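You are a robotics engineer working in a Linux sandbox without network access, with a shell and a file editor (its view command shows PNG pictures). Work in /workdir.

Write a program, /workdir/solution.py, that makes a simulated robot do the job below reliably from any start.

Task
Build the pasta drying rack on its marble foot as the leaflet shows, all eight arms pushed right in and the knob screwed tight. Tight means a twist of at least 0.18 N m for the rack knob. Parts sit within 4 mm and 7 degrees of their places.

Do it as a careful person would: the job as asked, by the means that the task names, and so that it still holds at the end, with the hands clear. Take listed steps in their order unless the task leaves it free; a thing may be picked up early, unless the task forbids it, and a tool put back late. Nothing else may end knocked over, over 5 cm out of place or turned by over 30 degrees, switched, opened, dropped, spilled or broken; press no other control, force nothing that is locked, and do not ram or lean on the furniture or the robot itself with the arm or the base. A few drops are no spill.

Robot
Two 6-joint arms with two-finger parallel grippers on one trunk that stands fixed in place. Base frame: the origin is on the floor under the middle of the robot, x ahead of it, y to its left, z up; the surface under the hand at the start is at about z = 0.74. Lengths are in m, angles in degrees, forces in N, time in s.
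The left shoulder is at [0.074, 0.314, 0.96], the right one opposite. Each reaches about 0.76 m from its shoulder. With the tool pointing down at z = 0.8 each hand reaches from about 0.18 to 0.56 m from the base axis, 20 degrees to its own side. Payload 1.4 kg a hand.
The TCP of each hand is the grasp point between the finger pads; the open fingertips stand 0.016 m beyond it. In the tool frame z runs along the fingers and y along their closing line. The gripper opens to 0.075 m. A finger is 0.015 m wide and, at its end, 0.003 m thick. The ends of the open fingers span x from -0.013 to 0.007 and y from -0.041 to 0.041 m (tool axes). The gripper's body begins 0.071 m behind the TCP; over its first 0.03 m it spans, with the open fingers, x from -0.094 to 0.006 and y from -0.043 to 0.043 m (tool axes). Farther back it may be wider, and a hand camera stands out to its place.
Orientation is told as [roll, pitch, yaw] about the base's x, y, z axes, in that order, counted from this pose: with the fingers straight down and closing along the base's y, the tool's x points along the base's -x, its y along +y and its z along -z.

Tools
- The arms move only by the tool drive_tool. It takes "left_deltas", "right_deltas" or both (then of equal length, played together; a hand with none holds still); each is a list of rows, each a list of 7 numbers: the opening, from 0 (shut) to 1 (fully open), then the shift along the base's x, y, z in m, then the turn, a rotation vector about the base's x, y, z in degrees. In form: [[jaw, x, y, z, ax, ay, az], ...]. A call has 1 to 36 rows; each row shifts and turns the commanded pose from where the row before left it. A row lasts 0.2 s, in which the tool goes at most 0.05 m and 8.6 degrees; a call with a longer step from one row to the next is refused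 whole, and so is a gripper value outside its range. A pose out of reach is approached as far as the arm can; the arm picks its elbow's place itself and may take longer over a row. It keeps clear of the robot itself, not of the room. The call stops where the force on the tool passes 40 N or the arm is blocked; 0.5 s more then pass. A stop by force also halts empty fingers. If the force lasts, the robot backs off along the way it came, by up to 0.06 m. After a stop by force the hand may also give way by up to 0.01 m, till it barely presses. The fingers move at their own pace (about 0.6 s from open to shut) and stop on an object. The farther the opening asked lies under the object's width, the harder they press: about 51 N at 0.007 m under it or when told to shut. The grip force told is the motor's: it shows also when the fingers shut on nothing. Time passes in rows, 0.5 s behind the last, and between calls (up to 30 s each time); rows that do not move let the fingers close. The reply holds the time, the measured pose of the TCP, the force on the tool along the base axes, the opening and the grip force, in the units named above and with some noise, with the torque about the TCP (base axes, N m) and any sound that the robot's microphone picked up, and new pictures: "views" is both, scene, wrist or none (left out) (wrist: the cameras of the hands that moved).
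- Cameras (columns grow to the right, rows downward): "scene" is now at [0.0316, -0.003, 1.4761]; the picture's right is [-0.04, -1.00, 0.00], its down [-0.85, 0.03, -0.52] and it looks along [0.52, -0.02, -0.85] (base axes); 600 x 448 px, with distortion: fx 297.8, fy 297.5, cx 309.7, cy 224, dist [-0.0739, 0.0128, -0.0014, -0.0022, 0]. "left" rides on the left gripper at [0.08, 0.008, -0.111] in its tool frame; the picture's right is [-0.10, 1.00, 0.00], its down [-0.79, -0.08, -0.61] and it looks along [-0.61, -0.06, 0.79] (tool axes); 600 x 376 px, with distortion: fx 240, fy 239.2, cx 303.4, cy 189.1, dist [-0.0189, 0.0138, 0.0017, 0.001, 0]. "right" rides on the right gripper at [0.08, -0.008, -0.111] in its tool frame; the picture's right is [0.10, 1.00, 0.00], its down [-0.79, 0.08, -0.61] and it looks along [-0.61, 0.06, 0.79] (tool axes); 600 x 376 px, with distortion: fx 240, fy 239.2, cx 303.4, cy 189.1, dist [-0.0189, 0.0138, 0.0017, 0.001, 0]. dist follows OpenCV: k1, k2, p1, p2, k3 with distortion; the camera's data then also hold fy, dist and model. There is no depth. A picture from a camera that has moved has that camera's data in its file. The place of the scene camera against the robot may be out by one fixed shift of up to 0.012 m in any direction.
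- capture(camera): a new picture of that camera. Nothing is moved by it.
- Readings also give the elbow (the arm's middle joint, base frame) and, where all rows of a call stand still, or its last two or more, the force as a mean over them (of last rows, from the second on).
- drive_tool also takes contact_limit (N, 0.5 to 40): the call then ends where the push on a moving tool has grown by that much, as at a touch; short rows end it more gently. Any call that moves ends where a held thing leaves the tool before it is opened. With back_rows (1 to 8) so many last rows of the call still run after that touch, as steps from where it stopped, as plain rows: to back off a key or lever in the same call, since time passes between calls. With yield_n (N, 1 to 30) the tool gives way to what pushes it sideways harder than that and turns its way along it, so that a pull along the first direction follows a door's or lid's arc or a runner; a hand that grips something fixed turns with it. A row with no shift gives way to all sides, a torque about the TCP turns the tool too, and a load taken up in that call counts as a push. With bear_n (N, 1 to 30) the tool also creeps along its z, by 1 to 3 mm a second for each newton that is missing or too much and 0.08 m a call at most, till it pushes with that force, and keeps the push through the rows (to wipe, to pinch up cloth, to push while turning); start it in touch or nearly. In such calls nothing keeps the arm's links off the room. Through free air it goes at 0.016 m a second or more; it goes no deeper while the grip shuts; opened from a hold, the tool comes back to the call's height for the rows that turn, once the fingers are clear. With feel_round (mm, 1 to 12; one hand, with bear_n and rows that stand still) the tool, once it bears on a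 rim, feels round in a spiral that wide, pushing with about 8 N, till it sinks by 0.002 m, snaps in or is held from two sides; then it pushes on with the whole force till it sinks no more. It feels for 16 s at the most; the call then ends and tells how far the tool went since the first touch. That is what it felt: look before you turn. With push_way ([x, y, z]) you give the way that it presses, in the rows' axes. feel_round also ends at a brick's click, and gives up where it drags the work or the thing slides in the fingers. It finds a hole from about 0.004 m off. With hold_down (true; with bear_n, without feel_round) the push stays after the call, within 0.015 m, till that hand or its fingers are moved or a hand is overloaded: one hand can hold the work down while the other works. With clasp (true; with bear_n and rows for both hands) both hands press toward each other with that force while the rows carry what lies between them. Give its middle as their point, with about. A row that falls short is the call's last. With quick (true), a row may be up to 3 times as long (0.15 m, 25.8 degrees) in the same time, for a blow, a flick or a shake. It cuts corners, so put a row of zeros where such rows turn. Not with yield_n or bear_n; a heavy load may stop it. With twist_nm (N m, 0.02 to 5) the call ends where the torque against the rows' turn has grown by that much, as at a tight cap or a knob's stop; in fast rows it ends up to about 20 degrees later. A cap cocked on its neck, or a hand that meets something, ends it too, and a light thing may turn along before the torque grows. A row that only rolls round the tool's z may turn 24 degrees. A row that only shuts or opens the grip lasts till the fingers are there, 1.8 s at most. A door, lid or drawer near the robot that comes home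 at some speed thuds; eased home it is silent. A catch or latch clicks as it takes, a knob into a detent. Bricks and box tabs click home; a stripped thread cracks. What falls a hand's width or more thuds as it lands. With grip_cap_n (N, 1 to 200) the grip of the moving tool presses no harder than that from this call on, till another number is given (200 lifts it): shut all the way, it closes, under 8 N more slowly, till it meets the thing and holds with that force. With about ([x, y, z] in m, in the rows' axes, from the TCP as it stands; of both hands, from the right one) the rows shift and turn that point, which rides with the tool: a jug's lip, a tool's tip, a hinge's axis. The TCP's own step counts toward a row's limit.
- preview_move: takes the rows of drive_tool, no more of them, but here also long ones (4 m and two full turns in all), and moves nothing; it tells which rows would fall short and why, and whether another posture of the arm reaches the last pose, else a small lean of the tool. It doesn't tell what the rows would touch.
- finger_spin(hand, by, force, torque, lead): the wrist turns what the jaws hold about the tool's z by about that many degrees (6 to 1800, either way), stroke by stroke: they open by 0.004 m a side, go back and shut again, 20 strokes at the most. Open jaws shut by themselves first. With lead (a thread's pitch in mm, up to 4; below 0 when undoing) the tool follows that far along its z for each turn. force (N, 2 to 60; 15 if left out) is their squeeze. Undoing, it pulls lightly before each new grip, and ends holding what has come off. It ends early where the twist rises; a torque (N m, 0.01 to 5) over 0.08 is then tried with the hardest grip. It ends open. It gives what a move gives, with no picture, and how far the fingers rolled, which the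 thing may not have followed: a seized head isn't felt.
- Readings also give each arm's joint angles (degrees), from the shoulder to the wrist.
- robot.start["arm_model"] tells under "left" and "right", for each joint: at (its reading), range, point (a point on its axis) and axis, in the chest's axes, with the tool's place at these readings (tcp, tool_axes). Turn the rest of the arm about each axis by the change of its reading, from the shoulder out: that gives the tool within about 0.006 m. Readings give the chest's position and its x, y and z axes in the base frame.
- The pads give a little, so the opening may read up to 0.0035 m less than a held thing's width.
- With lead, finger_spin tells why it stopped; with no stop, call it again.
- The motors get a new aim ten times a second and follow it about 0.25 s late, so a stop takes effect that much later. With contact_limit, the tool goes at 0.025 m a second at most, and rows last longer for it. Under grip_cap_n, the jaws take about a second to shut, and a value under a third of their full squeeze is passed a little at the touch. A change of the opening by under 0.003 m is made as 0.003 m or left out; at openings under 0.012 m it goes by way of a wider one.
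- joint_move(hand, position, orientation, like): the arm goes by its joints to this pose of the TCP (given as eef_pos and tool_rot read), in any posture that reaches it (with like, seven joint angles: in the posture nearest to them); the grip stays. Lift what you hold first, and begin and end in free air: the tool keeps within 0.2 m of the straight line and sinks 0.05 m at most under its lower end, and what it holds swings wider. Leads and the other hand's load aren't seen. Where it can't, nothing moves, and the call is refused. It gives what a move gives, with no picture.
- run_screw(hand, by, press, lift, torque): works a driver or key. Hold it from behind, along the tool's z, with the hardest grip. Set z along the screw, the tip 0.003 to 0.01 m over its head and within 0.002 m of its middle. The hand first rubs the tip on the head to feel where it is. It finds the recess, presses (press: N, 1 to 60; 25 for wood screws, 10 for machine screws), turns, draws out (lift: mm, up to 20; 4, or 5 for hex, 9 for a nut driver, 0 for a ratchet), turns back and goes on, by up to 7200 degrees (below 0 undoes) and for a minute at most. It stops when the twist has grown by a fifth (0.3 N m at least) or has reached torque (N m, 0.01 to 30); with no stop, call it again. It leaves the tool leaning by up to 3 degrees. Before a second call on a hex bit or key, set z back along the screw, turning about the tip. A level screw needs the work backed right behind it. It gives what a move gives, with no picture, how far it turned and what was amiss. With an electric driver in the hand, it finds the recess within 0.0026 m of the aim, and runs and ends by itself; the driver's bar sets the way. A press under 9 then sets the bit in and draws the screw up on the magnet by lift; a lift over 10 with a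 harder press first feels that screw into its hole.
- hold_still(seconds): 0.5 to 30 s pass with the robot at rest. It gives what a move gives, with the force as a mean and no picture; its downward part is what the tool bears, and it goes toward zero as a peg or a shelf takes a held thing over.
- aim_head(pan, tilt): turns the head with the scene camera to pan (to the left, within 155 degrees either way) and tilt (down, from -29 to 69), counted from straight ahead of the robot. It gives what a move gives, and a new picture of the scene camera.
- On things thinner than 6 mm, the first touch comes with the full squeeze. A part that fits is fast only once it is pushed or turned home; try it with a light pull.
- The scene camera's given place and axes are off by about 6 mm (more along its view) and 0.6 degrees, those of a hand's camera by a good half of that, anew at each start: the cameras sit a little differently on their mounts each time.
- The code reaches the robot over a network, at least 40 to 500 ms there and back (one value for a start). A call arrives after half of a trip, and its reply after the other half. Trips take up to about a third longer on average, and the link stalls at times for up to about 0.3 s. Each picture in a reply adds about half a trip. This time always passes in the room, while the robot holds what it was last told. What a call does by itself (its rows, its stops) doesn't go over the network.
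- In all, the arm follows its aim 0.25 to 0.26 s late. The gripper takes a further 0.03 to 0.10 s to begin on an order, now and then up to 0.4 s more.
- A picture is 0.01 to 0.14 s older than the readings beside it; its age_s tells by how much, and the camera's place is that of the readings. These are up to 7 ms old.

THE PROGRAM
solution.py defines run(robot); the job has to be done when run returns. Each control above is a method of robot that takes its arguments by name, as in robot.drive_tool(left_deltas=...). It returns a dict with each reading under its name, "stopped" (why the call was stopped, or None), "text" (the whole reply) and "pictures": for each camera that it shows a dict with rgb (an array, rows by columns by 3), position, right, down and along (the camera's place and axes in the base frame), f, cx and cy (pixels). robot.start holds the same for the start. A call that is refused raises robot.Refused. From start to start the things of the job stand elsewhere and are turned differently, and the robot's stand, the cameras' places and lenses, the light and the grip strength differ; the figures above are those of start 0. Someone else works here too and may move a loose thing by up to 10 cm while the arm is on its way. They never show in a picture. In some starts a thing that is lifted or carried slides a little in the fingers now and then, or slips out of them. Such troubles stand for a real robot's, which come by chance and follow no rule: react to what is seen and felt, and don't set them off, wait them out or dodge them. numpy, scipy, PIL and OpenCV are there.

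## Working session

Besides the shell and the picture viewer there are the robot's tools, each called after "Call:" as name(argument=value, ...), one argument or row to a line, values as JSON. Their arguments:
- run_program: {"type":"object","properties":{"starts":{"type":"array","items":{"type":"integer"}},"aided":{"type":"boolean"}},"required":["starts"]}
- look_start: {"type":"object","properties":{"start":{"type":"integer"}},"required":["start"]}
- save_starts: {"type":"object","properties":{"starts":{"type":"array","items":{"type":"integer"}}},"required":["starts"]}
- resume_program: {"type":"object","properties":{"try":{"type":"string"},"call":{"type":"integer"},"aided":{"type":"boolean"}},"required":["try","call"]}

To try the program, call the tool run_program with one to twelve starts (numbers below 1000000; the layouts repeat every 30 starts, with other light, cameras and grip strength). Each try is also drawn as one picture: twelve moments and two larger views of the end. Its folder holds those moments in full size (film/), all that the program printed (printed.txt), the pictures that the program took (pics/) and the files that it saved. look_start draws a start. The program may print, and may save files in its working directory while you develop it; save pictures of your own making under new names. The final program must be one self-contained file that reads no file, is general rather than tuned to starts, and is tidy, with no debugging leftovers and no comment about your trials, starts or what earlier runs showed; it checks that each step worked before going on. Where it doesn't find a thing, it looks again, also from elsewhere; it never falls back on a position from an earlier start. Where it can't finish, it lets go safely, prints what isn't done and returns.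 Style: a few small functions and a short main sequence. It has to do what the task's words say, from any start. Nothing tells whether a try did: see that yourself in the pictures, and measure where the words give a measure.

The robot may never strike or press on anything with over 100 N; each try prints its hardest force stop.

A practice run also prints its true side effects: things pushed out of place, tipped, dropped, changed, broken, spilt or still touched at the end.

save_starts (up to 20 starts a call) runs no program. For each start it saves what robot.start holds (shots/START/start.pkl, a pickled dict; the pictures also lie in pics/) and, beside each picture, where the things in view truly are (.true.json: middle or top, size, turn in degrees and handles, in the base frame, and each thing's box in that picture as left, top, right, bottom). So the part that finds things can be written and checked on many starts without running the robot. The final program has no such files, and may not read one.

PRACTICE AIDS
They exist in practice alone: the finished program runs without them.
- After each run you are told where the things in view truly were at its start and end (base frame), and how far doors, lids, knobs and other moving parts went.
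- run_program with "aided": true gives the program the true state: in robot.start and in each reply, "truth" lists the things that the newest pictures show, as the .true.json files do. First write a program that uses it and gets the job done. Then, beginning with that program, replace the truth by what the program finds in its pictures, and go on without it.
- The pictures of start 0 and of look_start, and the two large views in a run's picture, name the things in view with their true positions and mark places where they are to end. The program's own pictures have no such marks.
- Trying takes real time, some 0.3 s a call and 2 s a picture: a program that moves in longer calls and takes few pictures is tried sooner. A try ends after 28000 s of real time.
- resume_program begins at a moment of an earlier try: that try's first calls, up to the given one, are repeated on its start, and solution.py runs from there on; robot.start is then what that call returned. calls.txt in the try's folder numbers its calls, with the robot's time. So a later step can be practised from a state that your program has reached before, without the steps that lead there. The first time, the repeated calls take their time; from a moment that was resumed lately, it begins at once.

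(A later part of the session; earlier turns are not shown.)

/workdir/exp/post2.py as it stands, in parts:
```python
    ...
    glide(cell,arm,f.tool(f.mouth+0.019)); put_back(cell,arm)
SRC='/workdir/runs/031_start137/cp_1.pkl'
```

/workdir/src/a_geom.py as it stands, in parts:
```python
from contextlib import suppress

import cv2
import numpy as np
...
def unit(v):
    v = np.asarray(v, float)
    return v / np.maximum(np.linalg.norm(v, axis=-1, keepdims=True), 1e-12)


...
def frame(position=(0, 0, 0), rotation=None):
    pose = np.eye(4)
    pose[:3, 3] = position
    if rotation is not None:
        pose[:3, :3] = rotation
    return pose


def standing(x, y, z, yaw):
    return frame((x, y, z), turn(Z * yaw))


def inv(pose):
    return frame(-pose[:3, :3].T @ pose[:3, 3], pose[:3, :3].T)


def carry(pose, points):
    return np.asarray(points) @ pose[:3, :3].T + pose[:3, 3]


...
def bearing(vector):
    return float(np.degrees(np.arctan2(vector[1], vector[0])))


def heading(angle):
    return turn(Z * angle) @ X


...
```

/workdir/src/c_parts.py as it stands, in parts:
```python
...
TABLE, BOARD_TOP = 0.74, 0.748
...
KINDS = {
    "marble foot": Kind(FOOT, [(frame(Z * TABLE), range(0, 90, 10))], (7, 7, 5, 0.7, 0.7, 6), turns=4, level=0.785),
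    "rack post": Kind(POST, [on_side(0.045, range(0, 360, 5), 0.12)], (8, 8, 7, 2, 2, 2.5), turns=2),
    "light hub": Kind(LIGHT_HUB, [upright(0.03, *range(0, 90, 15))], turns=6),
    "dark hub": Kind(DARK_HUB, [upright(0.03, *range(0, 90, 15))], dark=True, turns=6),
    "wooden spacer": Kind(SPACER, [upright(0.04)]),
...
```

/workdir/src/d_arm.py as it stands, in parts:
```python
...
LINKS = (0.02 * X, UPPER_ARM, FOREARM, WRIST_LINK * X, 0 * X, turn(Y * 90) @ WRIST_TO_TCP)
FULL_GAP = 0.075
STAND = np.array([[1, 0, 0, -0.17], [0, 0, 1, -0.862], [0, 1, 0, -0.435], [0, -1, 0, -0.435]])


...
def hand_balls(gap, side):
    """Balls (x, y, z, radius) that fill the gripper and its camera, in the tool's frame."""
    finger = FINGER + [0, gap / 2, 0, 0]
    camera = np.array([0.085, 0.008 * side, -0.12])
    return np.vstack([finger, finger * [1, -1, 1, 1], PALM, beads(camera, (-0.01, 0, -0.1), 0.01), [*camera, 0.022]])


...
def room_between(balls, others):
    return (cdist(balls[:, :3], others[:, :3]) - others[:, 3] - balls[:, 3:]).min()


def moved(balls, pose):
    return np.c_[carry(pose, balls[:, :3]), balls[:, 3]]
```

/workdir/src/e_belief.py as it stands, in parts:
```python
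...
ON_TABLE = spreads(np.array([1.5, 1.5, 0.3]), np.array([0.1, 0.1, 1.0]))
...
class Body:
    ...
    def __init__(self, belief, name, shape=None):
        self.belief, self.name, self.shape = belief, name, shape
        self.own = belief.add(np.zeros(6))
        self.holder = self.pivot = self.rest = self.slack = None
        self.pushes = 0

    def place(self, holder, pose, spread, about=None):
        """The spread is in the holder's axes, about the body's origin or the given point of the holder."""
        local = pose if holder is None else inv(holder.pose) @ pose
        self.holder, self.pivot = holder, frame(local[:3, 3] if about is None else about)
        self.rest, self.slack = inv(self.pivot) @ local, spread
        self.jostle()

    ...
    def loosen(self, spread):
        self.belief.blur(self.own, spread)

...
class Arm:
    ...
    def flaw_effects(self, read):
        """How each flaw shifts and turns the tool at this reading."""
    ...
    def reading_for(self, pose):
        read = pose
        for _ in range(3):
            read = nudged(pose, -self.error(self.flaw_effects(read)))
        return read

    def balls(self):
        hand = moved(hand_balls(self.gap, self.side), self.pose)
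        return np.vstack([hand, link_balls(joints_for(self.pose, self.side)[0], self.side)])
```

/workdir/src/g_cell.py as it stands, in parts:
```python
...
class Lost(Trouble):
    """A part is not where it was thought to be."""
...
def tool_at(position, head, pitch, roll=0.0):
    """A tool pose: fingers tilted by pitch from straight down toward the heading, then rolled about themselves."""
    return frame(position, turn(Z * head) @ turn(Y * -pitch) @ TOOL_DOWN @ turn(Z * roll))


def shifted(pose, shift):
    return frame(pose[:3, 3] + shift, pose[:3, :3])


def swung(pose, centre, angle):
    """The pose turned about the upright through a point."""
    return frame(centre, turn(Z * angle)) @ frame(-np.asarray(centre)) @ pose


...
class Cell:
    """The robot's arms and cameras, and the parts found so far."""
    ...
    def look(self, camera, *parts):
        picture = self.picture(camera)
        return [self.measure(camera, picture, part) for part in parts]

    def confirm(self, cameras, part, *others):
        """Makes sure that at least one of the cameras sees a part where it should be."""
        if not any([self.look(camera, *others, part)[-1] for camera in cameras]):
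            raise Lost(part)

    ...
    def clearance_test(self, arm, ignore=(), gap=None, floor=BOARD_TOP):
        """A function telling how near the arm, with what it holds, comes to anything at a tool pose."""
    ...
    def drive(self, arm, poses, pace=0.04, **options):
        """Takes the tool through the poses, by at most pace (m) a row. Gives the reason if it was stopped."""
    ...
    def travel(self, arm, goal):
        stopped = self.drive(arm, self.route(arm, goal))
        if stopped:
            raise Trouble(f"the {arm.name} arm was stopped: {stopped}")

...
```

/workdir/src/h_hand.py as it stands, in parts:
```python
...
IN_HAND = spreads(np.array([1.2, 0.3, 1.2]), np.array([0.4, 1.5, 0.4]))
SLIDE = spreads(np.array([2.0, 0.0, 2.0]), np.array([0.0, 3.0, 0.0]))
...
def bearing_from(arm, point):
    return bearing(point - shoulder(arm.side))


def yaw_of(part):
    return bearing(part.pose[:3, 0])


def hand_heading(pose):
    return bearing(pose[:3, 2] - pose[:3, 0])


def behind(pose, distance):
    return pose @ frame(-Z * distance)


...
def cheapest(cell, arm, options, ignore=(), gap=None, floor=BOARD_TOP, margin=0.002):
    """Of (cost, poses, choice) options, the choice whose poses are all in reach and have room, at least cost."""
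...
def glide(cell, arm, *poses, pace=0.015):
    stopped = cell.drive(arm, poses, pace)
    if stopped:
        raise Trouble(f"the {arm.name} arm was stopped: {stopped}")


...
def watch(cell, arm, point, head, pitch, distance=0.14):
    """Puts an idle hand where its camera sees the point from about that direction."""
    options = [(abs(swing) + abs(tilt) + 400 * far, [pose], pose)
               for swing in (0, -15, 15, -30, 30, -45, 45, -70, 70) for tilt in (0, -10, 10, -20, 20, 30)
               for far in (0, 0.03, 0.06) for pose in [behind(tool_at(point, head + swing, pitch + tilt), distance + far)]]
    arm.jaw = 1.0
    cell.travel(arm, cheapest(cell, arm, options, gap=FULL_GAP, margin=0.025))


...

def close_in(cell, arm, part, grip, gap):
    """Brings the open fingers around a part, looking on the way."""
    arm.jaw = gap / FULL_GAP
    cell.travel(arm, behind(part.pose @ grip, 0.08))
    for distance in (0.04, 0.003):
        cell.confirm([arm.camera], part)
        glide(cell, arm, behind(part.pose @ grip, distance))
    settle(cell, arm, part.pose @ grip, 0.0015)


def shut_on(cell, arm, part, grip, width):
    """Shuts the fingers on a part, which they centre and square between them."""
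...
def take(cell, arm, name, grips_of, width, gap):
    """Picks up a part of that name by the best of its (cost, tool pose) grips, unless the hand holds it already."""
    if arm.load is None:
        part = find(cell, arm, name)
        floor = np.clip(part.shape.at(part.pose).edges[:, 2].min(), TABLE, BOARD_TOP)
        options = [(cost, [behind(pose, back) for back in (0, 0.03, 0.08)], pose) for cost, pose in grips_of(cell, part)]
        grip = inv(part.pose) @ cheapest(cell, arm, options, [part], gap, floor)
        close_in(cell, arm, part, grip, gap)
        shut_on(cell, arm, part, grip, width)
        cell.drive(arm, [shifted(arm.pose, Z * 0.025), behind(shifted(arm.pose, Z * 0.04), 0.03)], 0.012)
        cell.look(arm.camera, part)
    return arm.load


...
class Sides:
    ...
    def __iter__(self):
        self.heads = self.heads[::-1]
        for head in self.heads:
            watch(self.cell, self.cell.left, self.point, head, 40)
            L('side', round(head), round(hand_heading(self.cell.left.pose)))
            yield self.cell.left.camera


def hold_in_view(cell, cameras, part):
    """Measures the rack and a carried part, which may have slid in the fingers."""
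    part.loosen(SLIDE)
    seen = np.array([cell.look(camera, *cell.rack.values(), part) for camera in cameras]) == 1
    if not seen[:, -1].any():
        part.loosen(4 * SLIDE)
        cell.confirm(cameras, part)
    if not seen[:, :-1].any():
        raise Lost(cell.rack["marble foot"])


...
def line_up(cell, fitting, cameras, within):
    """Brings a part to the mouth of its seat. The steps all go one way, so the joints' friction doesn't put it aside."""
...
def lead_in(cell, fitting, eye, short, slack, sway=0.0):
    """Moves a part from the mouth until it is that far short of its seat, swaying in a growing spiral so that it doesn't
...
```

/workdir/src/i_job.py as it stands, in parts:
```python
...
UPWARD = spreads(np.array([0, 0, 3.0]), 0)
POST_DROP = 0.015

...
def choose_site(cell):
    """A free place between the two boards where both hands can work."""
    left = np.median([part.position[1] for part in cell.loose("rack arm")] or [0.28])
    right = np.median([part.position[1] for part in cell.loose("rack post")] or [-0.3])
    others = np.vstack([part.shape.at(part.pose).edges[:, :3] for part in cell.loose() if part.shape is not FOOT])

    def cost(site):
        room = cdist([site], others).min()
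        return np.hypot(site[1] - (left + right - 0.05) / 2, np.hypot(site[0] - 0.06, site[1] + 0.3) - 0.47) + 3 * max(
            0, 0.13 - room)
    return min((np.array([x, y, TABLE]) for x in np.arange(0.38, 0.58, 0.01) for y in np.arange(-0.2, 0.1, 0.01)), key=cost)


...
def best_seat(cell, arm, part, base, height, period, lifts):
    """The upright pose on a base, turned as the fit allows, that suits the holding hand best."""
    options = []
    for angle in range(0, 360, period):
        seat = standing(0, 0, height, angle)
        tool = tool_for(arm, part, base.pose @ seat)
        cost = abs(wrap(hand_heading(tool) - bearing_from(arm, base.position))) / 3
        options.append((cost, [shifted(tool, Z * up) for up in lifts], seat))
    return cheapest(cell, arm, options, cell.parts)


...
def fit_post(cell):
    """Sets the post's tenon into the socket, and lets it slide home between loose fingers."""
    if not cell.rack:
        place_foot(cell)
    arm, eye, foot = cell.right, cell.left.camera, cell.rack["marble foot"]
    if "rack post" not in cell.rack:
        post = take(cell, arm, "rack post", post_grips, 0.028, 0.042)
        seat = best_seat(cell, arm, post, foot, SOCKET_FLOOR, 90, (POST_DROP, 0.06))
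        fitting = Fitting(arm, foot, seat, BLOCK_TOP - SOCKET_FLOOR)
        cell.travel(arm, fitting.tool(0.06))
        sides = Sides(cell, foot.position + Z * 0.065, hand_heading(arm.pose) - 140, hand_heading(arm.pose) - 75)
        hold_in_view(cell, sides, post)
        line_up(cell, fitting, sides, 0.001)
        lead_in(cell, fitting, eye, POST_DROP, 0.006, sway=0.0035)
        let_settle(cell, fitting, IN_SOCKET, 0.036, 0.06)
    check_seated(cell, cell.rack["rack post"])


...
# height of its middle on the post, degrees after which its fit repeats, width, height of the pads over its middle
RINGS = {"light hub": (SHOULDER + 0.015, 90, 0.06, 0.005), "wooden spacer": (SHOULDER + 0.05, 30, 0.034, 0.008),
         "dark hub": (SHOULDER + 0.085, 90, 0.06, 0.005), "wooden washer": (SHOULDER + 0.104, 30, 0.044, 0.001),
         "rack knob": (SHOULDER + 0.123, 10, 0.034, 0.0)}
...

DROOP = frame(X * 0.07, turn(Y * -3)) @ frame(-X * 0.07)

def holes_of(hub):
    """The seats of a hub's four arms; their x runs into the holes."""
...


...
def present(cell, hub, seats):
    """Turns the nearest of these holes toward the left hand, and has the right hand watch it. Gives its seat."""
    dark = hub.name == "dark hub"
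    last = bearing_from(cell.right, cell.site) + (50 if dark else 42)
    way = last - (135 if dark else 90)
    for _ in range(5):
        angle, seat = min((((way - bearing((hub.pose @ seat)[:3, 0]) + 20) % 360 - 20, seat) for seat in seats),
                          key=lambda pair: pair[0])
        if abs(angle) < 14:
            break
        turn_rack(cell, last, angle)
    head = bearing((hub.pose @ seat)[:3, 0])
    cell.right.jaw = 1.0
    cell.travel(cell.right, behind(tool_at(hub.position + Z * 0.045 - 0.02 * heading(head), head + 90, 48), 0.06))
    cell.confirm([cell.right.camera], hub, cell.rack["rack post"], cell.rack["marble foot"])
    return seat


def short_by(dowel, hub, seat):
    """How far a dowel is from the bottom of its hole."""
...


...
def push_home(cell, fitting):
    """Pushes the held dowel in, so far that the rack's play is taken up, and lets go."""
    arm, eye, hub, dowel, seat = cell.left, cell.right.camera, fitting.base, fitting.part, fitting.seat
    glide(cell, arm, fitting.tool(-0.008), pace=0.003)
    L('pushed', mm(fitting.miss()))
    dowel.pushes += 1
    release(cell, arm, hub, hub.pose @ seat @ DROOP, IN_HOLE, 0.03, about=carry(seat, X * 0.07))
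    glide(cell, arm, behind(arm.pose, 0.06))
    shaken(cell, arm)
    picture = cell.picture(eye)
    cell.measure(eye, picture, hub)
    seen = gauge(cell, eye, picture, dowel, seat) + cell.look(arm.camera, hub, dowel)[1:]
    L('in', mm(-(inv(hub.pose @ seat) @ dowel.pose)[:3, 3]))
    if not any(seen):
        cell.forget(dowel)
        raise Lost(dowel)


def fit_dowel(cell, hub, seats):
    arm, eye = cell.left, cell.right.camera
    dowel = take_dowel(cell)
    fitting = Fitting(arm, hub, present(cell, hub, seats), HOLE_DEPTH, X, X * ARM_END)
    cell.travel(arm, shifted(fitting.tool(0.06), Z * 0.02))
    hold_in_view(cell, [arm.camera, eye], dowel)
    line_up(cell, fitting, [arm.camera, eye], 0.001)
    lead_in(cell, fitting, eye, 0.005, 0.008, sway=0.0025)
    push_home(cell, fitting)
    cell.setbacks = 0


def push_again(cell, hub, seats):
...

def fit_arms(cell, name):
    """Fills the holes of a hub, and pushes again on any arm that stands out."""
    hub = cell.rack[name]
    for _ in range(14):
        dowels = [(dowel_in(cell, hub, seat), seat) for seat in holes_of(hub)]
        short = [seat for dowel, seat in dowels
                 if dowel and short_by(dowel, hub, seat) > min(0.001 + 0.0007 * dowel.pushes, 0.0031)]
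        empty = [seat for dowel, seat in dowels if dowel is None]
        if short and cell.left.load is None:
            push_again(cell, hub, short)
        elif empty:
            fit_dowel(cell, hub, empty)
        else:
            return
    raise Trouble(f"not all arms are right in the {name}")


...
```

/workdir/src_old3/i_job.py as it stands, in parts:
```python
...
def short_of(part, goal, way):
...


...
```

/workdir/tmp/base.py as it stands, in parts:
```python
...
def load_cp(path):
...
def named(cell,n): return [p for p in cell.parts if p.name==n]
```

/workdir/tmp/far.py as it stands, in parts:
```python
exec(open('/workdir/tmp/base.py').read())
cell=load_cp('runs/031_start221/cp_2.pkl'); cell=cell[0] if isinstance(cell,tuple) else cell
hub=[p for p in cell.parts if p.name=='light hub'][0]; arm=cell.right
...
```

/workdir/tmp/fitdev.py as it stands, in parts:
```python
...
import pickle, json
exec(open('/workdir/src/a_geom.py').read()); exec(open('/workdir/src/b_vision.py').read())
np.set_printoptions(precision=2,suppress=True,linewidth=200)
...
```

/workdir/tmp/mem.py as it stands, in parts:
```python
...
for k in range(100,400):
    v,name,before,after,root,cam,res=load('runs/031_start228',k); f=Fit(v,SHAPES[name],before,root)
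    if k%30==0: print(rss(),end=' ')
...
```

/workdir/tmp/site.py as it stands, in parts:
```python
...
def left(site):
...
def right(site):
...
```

```bash
cd /workdir && python3 - <<'E'
def sub(f,a,b):
    s=open(f).read(); assert s.count(a)==1,(f,a,s.count(a)); open(f,'w').write(s.replace(a,b))
g='src/g_cell.py'; h='src/h_hand.py'; i='src/i_job.py'; j='src/j_main.py'; e='src/e_belief.py'; d='src/d_arm.py'
sub(i,'''        return np.hypot(site[1] - (left + right - 0.05) / 2, np.hypot(site[0] - 0.06, site[1] + 0.3) - 0.47) + 3 * max(
            0, 0.13 - room)
''','''        return np.hypot(site[0] - 0.455, site[1] - np.clip((left + right - 0.05) / 2, -0.12, -0.03)) + 3 * max(0, 0.13 - room)
''')
sub(d,'FULL_GAP = 0.075\n','FULL_GAP = 0.075\nHAND_CAMERA = np.array([0.085, 0, -0.12])\n')
sub(d,'camera = np.array([0.085, 0.008 * side, -0.12])','camera = HAND_CAMERA + Y * 0.008 * side')
sub(h,'''    options = [(abs(swing) + abs(tilt) + 400 * far, [pose], pose)
               for swing in (0, -15, 15, -30, 30, -45, 45, -70, 70) for tilt in (0, -10, 10, -20, 20, 30)
               for far in (0, 0.03, 0.06) for pose in [behind(tool_at(point, head + swing, pitch + tilt), distance + far)]]
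''','''    options = []
    for swing, tilt, far in product((0, -15, 15, -30, 30, -45, 45, -70, 70), (0, -10, 10, -20, 20, 30), (0, 0.03, 0.06)):
        facing = behind(tool_at(point, head + swing, pitch + tilt), distance + far)
        for aside in (0, -30, 30):
            pose = swung(facing, carry(facing, HAND_CAMERA), aside)
            options.append((abs(swing) + abs(tilt) + 400 * far + abs(aside) / 2, [pose], pose))
''')
sub('src/a_geom.py','from contextlib import suppress\n','from contextlib import suppress\nfrom itertools import product\n')
sub(h,"L('side', round(head), round(hand_heading(self.cell.left.pose)))","L('side', round(head), round(bearing(self.point - self.cell.left.camera.position)))")
sub(i,'hand_heading(arm.pose) - 140, hand_heading(arm.pose) - 75)','hand_heading(arm.pose) - 150, hand_heading(arm.pose) - 75)')
sub(i,'POST_DROP = 0.015','POST_DROP = 0.02')
sub(i,'lead_in(cell, fitting, eye, POST_DROP, 0.006, sway=0.0035)','lead_in(cell, fitting, eye, POST_DROP, 0.005)')
sub(h,'''    """Measures the rack and a carried part, which may have slid in the fingers."""
    part.loosen(SLIDE)
    seen = np.array([cell.look(camera, *cell.rack.values(), part) for camera in cameras]) == 1
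    if not seen[:, -1].any():
        part.loosen(4 * SLIDE)
        cell.confirm(cameras, part)
    if not seen[:, :-1].any():
        raise Lost(cell.rack["marble foot"])
''','''    """Measures the rack and a carried part, which may have slid in the fingers. The first camera has to see the part."""
    for slide in (SLIDE, 4 * SLIDE):
        part.loosen(slide)
        seen = np.array([cell.look(camera, *cell.rack.values(), part) for camera in cameras]) == 1
        if not seen[:, :-1].any():
            raise Lost(cell.rack["marble foot"])
        if seen[0, -1]:
            return
    raise Lost(part)
''')
sub(i,'''    hold_in_view(cell, [arm.camera, eye], dowel)
    line_up(cell, fitting, [arm.camera, eye], 0.001)
''','''    hold_in_view(cell, [eye, arm.camera], dowel)
    line_up(cell, fitting, [eye, arm.camera], 0.001)
''')
# approach
sub(h,'''def close_in(cell, arm, part, grip, gap):
    """Brings the open fingers around a part, looking on the way."""
    arm.jaw = gap / FULL_GAP
    cell.travel(arm, behind(part.pose @ grip, 0.08))
    for distance in (0.04, 0.003):
        cell.confirm([arm.camera], part)
        glide(cell, arm, behind(part.pose @ grip, distance))
''','''def short_of(pose, distance, steep):
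    """A pose on the way in: along the fingers, or more from above."""
    return shifted(pose, distance * unit(steep * Z - pose[:3, 2]))


def close_in(cell, arm, part, grip, gap, steep=0):
    """Brings the open fingers around a part, looking on the way."""
    arm.jaw = gap / FULL_GAP
    cell.travel(arm, short_of(part.pose @ grip, 0.08, steep))
    for distance in (0.04, 0.003):
        cell.confirm([arm.camera], part)
        glide(cell, arm, short_of(part.pose @ grip, distance, steep))
''')
sub(h,'''        options = [(cost, [behind(pose, back) for back in (0, 0.03, 0.08)], pose) for cost, pose in grips_of(cell, part)]
        grip = inv(part.pose) @ cheapest(cell, arm, options, [part], gap, floor)
        close_in(cell, arm, part, grip, gap)
        shut_on(cell, arm, part, grip, width)
        cell.drive(arm, [shifted(arm.pose, Z * 0.025), behind(shifted(arm.pose, Z * 0.04), 0.03)], 0.012)
''','''        options = [(cost + 4 * steep, [short_of(pose, back, steep) for back in (0, 0.02, 0.045, 0.08)],
                    (inv(part.pose) @ pose, steep)) for cost, pose in grips_of(cell, part) for steep in (0, 2)]
        grip, steep = cheapest(cell, arm, options, [part], gap, floor)
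        close_in(cell, arm, part, grip, gap, steep)
        shut_on(cell, arm, part, grip, width)
        cell.drive(arm, [shifted(arm.pose, Z * 0.025), short_of(shifted(arm.pose, Z * 0.04), 0.03, steep)], 0.012)
''')
sub(i,'''    cell.right.jaw = 1.0
    cell.travel(cell.right, behind(tool_at(hub.position + Z * 0.045 - 0.02 * heading(head), head + 90, 48), 0.06))
''','''    options = [(400 * far + abs(pitch - 48) - 200 * up, [pose], pose)
               for far, pitch, up in product((0.07, 0.1, 0.13, 0.16), (48, 56, 64), (0.045, 0.02, 0))
               for pose in [behind(tool_at(hub.position + Z * up, head + 90, pitch), far)]]
    cell.right.jaw = 0.4
    cell.travel(cell.right, cheapest(cell, cell.right, options, gap=0.03, margin=0.008))
''')
sub(i,'''        short = [seat for dowel, seat in dowels
                 if dowel and short_by(dowel, hub, seat) > min(0.001 + 0.0007 * dowel.pushes, 0.0031)]
''','''        short = [seat for dowel, seat in dowels if dowel and short_by(dowel, hub, seat) > limit]
''')
sub(i,'''            push_again(cell, hub, short)
''','''            push_again(cell, hub, short)
            limit = min(limit + 0.0005, SHORT_AT_MOST)
''')
sub(i,'def fit_arms(cell, name):','def fit_arms(cell, name, limit=0.0017):')
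sub(i,'        fit_arms(cell, name)\n','        fit_arms(cell, name, SHORT_AT_MOST)\n')
sub(i,'    dowel.pushes += 1\n','')
sub(e,'        self.pushes = 0\n','')
sub(i,'DROOP = frame(X * 0.07','SHORT_AT_MOST = 0.0033\nDROOP = frame(X * 0.07')
E
cat > tmp/t1.py <<'E'
exec(open('/workdir/tmp/base.py').read())
L=lambda *a:None
def cp(p):
    c=load_cp(p)[0]
    for q in c.parts: q.shape=KINDS[q.name].shape
    return c
def put(arm,pose): arm.read=arm.reading_for(pose); arm.effects=arm.flaw_effects(arm.read)
class Stop(Exception): pass
Cell.travel=lambda s,arm,goal:put(arm,goal)
for run in ('031_start228','031_start137','031_start221'):
    cell=cp(f'runs/{run}/cp_1.pkl'); print(run,'site',cell.site,'new',choose_site(cell)); foot=cell.rack['marble foot']; post=named(cell,'rack post')[0]
    for site in ((0.455,-0.03),(0.455,-0.12)):
        foot.place(None,standing(*site,TABLE,bearing_from(cell.right,np.r_[site,0.74])),ON_TABLE)
        h=bearing_from(cell.right,foot.position); put(cell.right,tool_at(foot.position+Z*(0.025+0.108+0.035),h,82)); cell.right.gap=0.028
        post.place(cell.right,standing(*site,0.8,h),IN_HAND); pt=foot.position+Z*0.065; out=[]
        for rel in (-150,-75):
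            t=time.time(); watch(cell,cell.left,pt,h+rel,40); c=cell.left.camera.pose; v=carry(inv(c),pt)
            out.append('%.0f d%.2f px(%.0f %.0f) el%.0f %.1fs'%(bearing(pt-c[:3,3])-h,np.linalg.norm(v),*(240*v[:2]/v[2]),np.degrees(np.arcsin((c[2,3]-pt[2])/np.linalg.norm(v))),time.time()-t))
        print(site,out)
# eye poses
Cell.confirm=lambda *a:None
for k,name in ((3,'light hub'),(6,'dark hub'),(10,'light hub'),(10,'dark hub')):
    cell=cp(f'runs/031_start228/cp_{k}.pkl'); hub=cell.rack[name]; foot=cell.rack['marble foot']; put(cell.left,tool_at((0.19,0.56,0.99),50,15))
    b=bearing_from(cell.right,cell.site); way=b+(50-135 if name[0]=='d' else -48)
    for e in (-13,0,13):
        seat=holes_of(hub)[0]; foot.place(None,standing(*foot.position,yaw_of(foot)+way+e-bearing((hub.pose@seat)[:3,0])),ON_TABLE)
        present(cell,hub,[seat]); cell.right.gap=0.03
        P=behind(tool_at(carry(hub.pose@seat,X*(0.008-0.025)),way+e,45),0.005); B=moved(hand_balls(0.03,1),P)
        c=cell.right.camera.pose; v=carry(inv(c)@hub.pose@seat,[X*0.08,-X*0.08])
        old=moved(hand_balls(0.075,-1),behind(tool_at(hub.position+Z*0.045-0.02*heading(way+e),way+e+90,48),0.06))
        print(k,name,e,'room %.0f old %.0f'%(1000*room_between(B,cell.right.balls()),1000*room_between(B,old)),'d %.2f'%np.linalg.norm(v[0]),(240*v[:,:2]/v[:,2:]).round().tolist(),'own %.0f'%(1000*cell.clearance_test(cell.right)(cell.right.pose)))
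E
python3 tmp/t1.py
```

```text
031_start228 site [ 0.44 -0.02  0.74] new [ 0.45 -0.03  0.74]
(0.455, -0.03) ['-137 d0.27 px(1 -86) el32 0.0s', '-77 d0.27 px(-137 -88) el22 0.1s']
(0.455, -0.12) ['-122 d0.27 px(1 -86) el22 0.0s', '-77 d0.27 px(-137 -88) el22 0.1s']
031_start137 site [ 0.51 -0.17  0.74] new [ 0.45 -0.12  0.74]
(0.455, -0.03) ['-137 d0.26 px(1 -86) el32 0.0s', '-78 d0.27 px(-138 -87) el22 0.1s']
(0.455, -0.12) ['-137 d0.26 px(1 -86) el12 0.0s', '-78 d0.27 px(-138 -87) el22 0.1s']
031_start221 site [ 0.43 -0.01  0.74] new [ 0.45 -0.03  0.74]
(0.455, -0.03) ['-137 d0.27 px(2 -86) el32 0.0s', '-77 d0.27 px(-136 -87) el22 0.1s']
(0.455, -0.12) ['-136 d0.27 px(2 -86) el12 0.0s', '-77 d0.27 px(-136 -87) el22 0.1s']
3 light hub -13 room 40 old 6 d 0.21 [[21.0, -112.0], [208.0, -92.0]] own 33
3 light hub 0 room 40 old 6 d 0.21 [[21.0, -112.0], [208.0, -92.0]] own 33
3 light hub 13 room 40 old 6 d 0.21 [[21.0, -112.0], [208.0, -92.0]] own 33
6 dark hub -13 room 40 old 6 d 0.21 [[21.0, -111.0], [208.0, -92.0]] own 42
6 dark hub 0 room 40 old 6 d 0.21 [[21.0, -111.0], [208.0, -92.0]] own 42
6 dark hub 13 room 40 old 6 d 0.21 [[21.0, -111.0], [208.0, -92.0]] own 42
10 light hub -13 room 40 old 6 d 0.21 [[21.0, -111.0], [208.0, -91.0]] own 10
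10 light hub 0 room 40 old 6 d 0.21 [[21.0, -111.0], [208.0, -91.0]] own 10
10 light hub 13 room 40 old 6 d 0.21 [[21.0, -111.0], [208.0, -91.0]] own 10
10 dark hub -13 room 40 old 6 d 0.21 [[21.0, -111.0], [208.0, -90.0]] own 42
10 dark hub 0 room 40 old 6 d 0.21 [[21.0, -111.0], [208.0, -90.0]] own 42
10 dark hub 13 room 40 old 6 d 0.21 [[21.0, -111.0], [208.0, -90.0]] own 42
```

```bash
cd /workdir && ls && wc -l src/* exp/harness.py exp/full.py && cat exp/full.py && cat build.py && cat tmp/s.sh
```

```text
__pycache__
build.py
dev.py
exp
old
pics
runs
shots
solution.py
src
src_old3
start0
tmp
  144 src/a_geom.py
  245 src/b_vision.py
   60 src/c_parts.py
   81 src/d_arm.py
  142 src/e_belief.py
   70 src/f_find.py
  269 src/g_cell.py
  251 src/h_hand.py
  369 src/i_job.py
   62 src/j_main.py
   81 exp/harness.py
    2 exp/full.py
 1776 total
LIMIT=3000
def main(robot): steps(Cell(Spy(robot)))
"""build.py [experiment.py]: joins src/*.py (and a practice harness) into solution.py"""
import glob,sys
s='\n\n'.join(open(f).read() for f in sorted(glob.glob('/workdir/src/[a-z]_*.py')))
for f in sys.argv[1:]: s+='\n\n'+open(f).read()
open('/workdir/solution.py','w').write(s); compile(s,'s','exec')
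#!/bin/bash
# s.sh RUN [pattern]: key lines of each try of a run
for d in runs/$1_start*; do echo "#### $d"; grep -E "${2:-=== step|TROUBLE|line up|to go|seated|pushed|\] in |knob gap|check |TRUE|heard}" $d/log.txt | cut -c1-${3:-170}; done
```

```bash
cd /workdir && cat exp/harness.py
```

```text
# ---- practice harness
import sys,time,pickle,types,traceback,os
np.set_printoptions(precision=1,suppress=True,linewidth=220)
_m=types.ModuleType('sol'); sys.modules['sol']=_m
for _k,_v in list(globals().items()):
    if isinstance(_v,type) and _v.__module__==__name__: _v.__module__='sol'; setattr(_m,_k,_v)
_log=open('log.txt','w'); _raw=open('raw.pkl','wb'); G=types.SimpleNamespace(n=0,truth=[],k=0,t=0,reply=None,pic=None)
def L(*a): print(f'[{G.n} {G.t:.0f}s]',*a,file=_log,flush=True)
def mm(s): return '('+' '.join('%.1f'%v for v in np.r_[np.asarray(s[:3])*1000])+(' | '+' '.join('%.1f'%v for v in s[3:]) if len(s)>3 else '')+')'
def true_pose(t):
    T=standing(*t['centre'],t['yaw'])
    if t['name']=='rack post': T=T@frame((0,0,0),turn(X*-90))@frame(-Z*0.1415)
    if t['name']=='marble foot': T=T@frame(-Z*0.026)
    return T
def centre_of(p): return carry(p.pose,Z*{'rack post':0.1415,'marble foot':0.026}.get(p.name,0))
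def truth_of(p):
    c=[t for t in G.truth if t['name']==p.name]
    return min(c,key=lambda t:np.linalg.norm(t['centre']-centre_of(p))) if c else None
def vs_truth(p):
    t=truth_of(p)
    return 'est-true '+mm(centre_of(p)-t['centre'])+' yaw %s tilt %s'%(t['yaw'],t['tilt']) if t else ''
class Spy:
    def __init__(s,r): s.r=r; s.start=r.start; s.Refused=r.Refused
    def __getattr__(s,n):
        f=getattr(s.r,n)
        def g(**k):
            G.n+=1; o=f(**k); G.reply=o; G.t=o.get('time',G.t)
            if o.get('pictures') and o.get('truth'): G.truth=o['truth']
            if n!='capture':
                pickle.dump((G.n,n,k,{a:b for a,b in o.items() if a not in('pictures','truth')}),_raw); _raw.flush()
                d=''
                for h in('left','right'):
                    if h+'_deltas' in k:
                        a=np.array(k[h+'_deltas']); d+=f"{h[0].upper()} {len(a)}r {mm(a[:,1:].sum(0))} -> {mm(o[h+'_eef_pos']) if h+'_eef_pos' in o else ''} F{o.get(h+'_mean force',o.get(h+'_contact_force'))} T{o.get(h+'_torque')} gap {o.get(h+'_finger_gap')} "
                ex={a:np.round(b,2).tolist() for a,b in k.items() if 'deltas' not in a}
                snd=[l for l in o['text'].split('\n') if any(w in l.lower() for w in('sound','heard','felt','click','thud','crack','short'))]
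                L('  ',n if n!='drive_tool' else '',d,ex or '',o.get('stopped') or '',snd or '')
            return o
        return g
_measure=Cell.measure
def measure(self,camera,picture,part,shape=None):
    before=inv(camera.pose)@part.pose; R=camera.pose[:3,:3]; view=self.view(camera,picture,part)
    res=_measure(self,camera,picture,part,shape); f=self.fit; s=step_between(before,f.pose); G.k+=1
    L(f'#{G.k} {camera.name} sees {part.name}: {res} q{f.quality:.2f} n{f.count} |x|{np.linalg.norm(f.x):.1f} step',mm(np.r_[R@s[:3],R@s[3:]]),vs_truth(part))
    os.makedirs('m',exist_ok=True)
    pickle.dump((picture.rgb.astype(np.uint8),{k:getattr(picture,k) for k in('pose','focal','centre','dist','grey')},view.solids,view.balls,part.name,before,f.pose,f.root,camera.name,res),open(f'm/{G.k}.pkl','wb'))
    return res
Cell.measure=measure
def checkpoint(name,cell,*state):
    r=cell.robot; cell.robot=None; cell.fit=None
    pickle.dump((cell,state,G.n,G.k),open(f'cp_{name}.pkl','wb')); cell.robot=r; L('=== checkpoint',name,'call',G.n)
def restore(path,robot):
    cell,state,G.n,G.k=pickle.load(open(path,'rb')); cell.robot=Spy(robot)
    for p in cell.parts: p.shape=SHAPES[p.name]
    return cell,state
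SHAPES={'marble foot':FOOT,'rack post':POST,'light hub':LIGHT_HUB,'dark hub':DARK_HUB,'wooden spacer':SPACER,'wooden washer':WASHER,'rack knob':KNOB,'rack arm':DOWEL}
def named(cell,n): return [p for p in cell.parts if p.name==n]
class Watchdog(BaseException): pass
def _alarm(*a): raise Watchdog()
real_run=run
def run(robot):
    import signal,threading
    signal.signal(signal.SIGALRM,_alarm); signal.alarm(globals().get('LIMIT',1500))
    t=threading.Timer(globals().get('LIMIT',1500)+60,lambda:os._exit(1)); t.daemon=True; t.start()
    try: main(robot)
    except (Exception,Watchdog) as e:
        L(traceback.format_exc()); print('EXC',repr(e)[:150])

def true_report(cell):
    cell.picture(cell.head); T={t['name']:t for t in G.truth}; out=[]
    for t in G.truth:
        if t['name']=='rack arm' and t['centre'][2]>0.85:
            h=T.get('dark hub' if t['centre'][2]>0.975 else 'light hub')
            if h: v=np.subtract(t['centre'],h['centre'])*1000; out.append('%s r%.1f dz%.0f'%(h['name'][0],np.linalg.norm(v),v[2]))
    L('TRUE',out,[(n,T[n]['centre'],T[n]['tilt'],T[n]['yaw']) for n in SHAPES if n in T and n!='rack arm' and (T[n]['centre'][2]>0.85 or n=='marble foot')])

def steps(cell,first=0,last=99):
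    for i,(title,step,*a) in enumerate(STEPS):
        if first<=i<=last:
            L('=== step',i,title); persist(cell,step,*a); checkpoint(str(i),cell)
    clear_hands(cell); true_report(cell); print('done')
```

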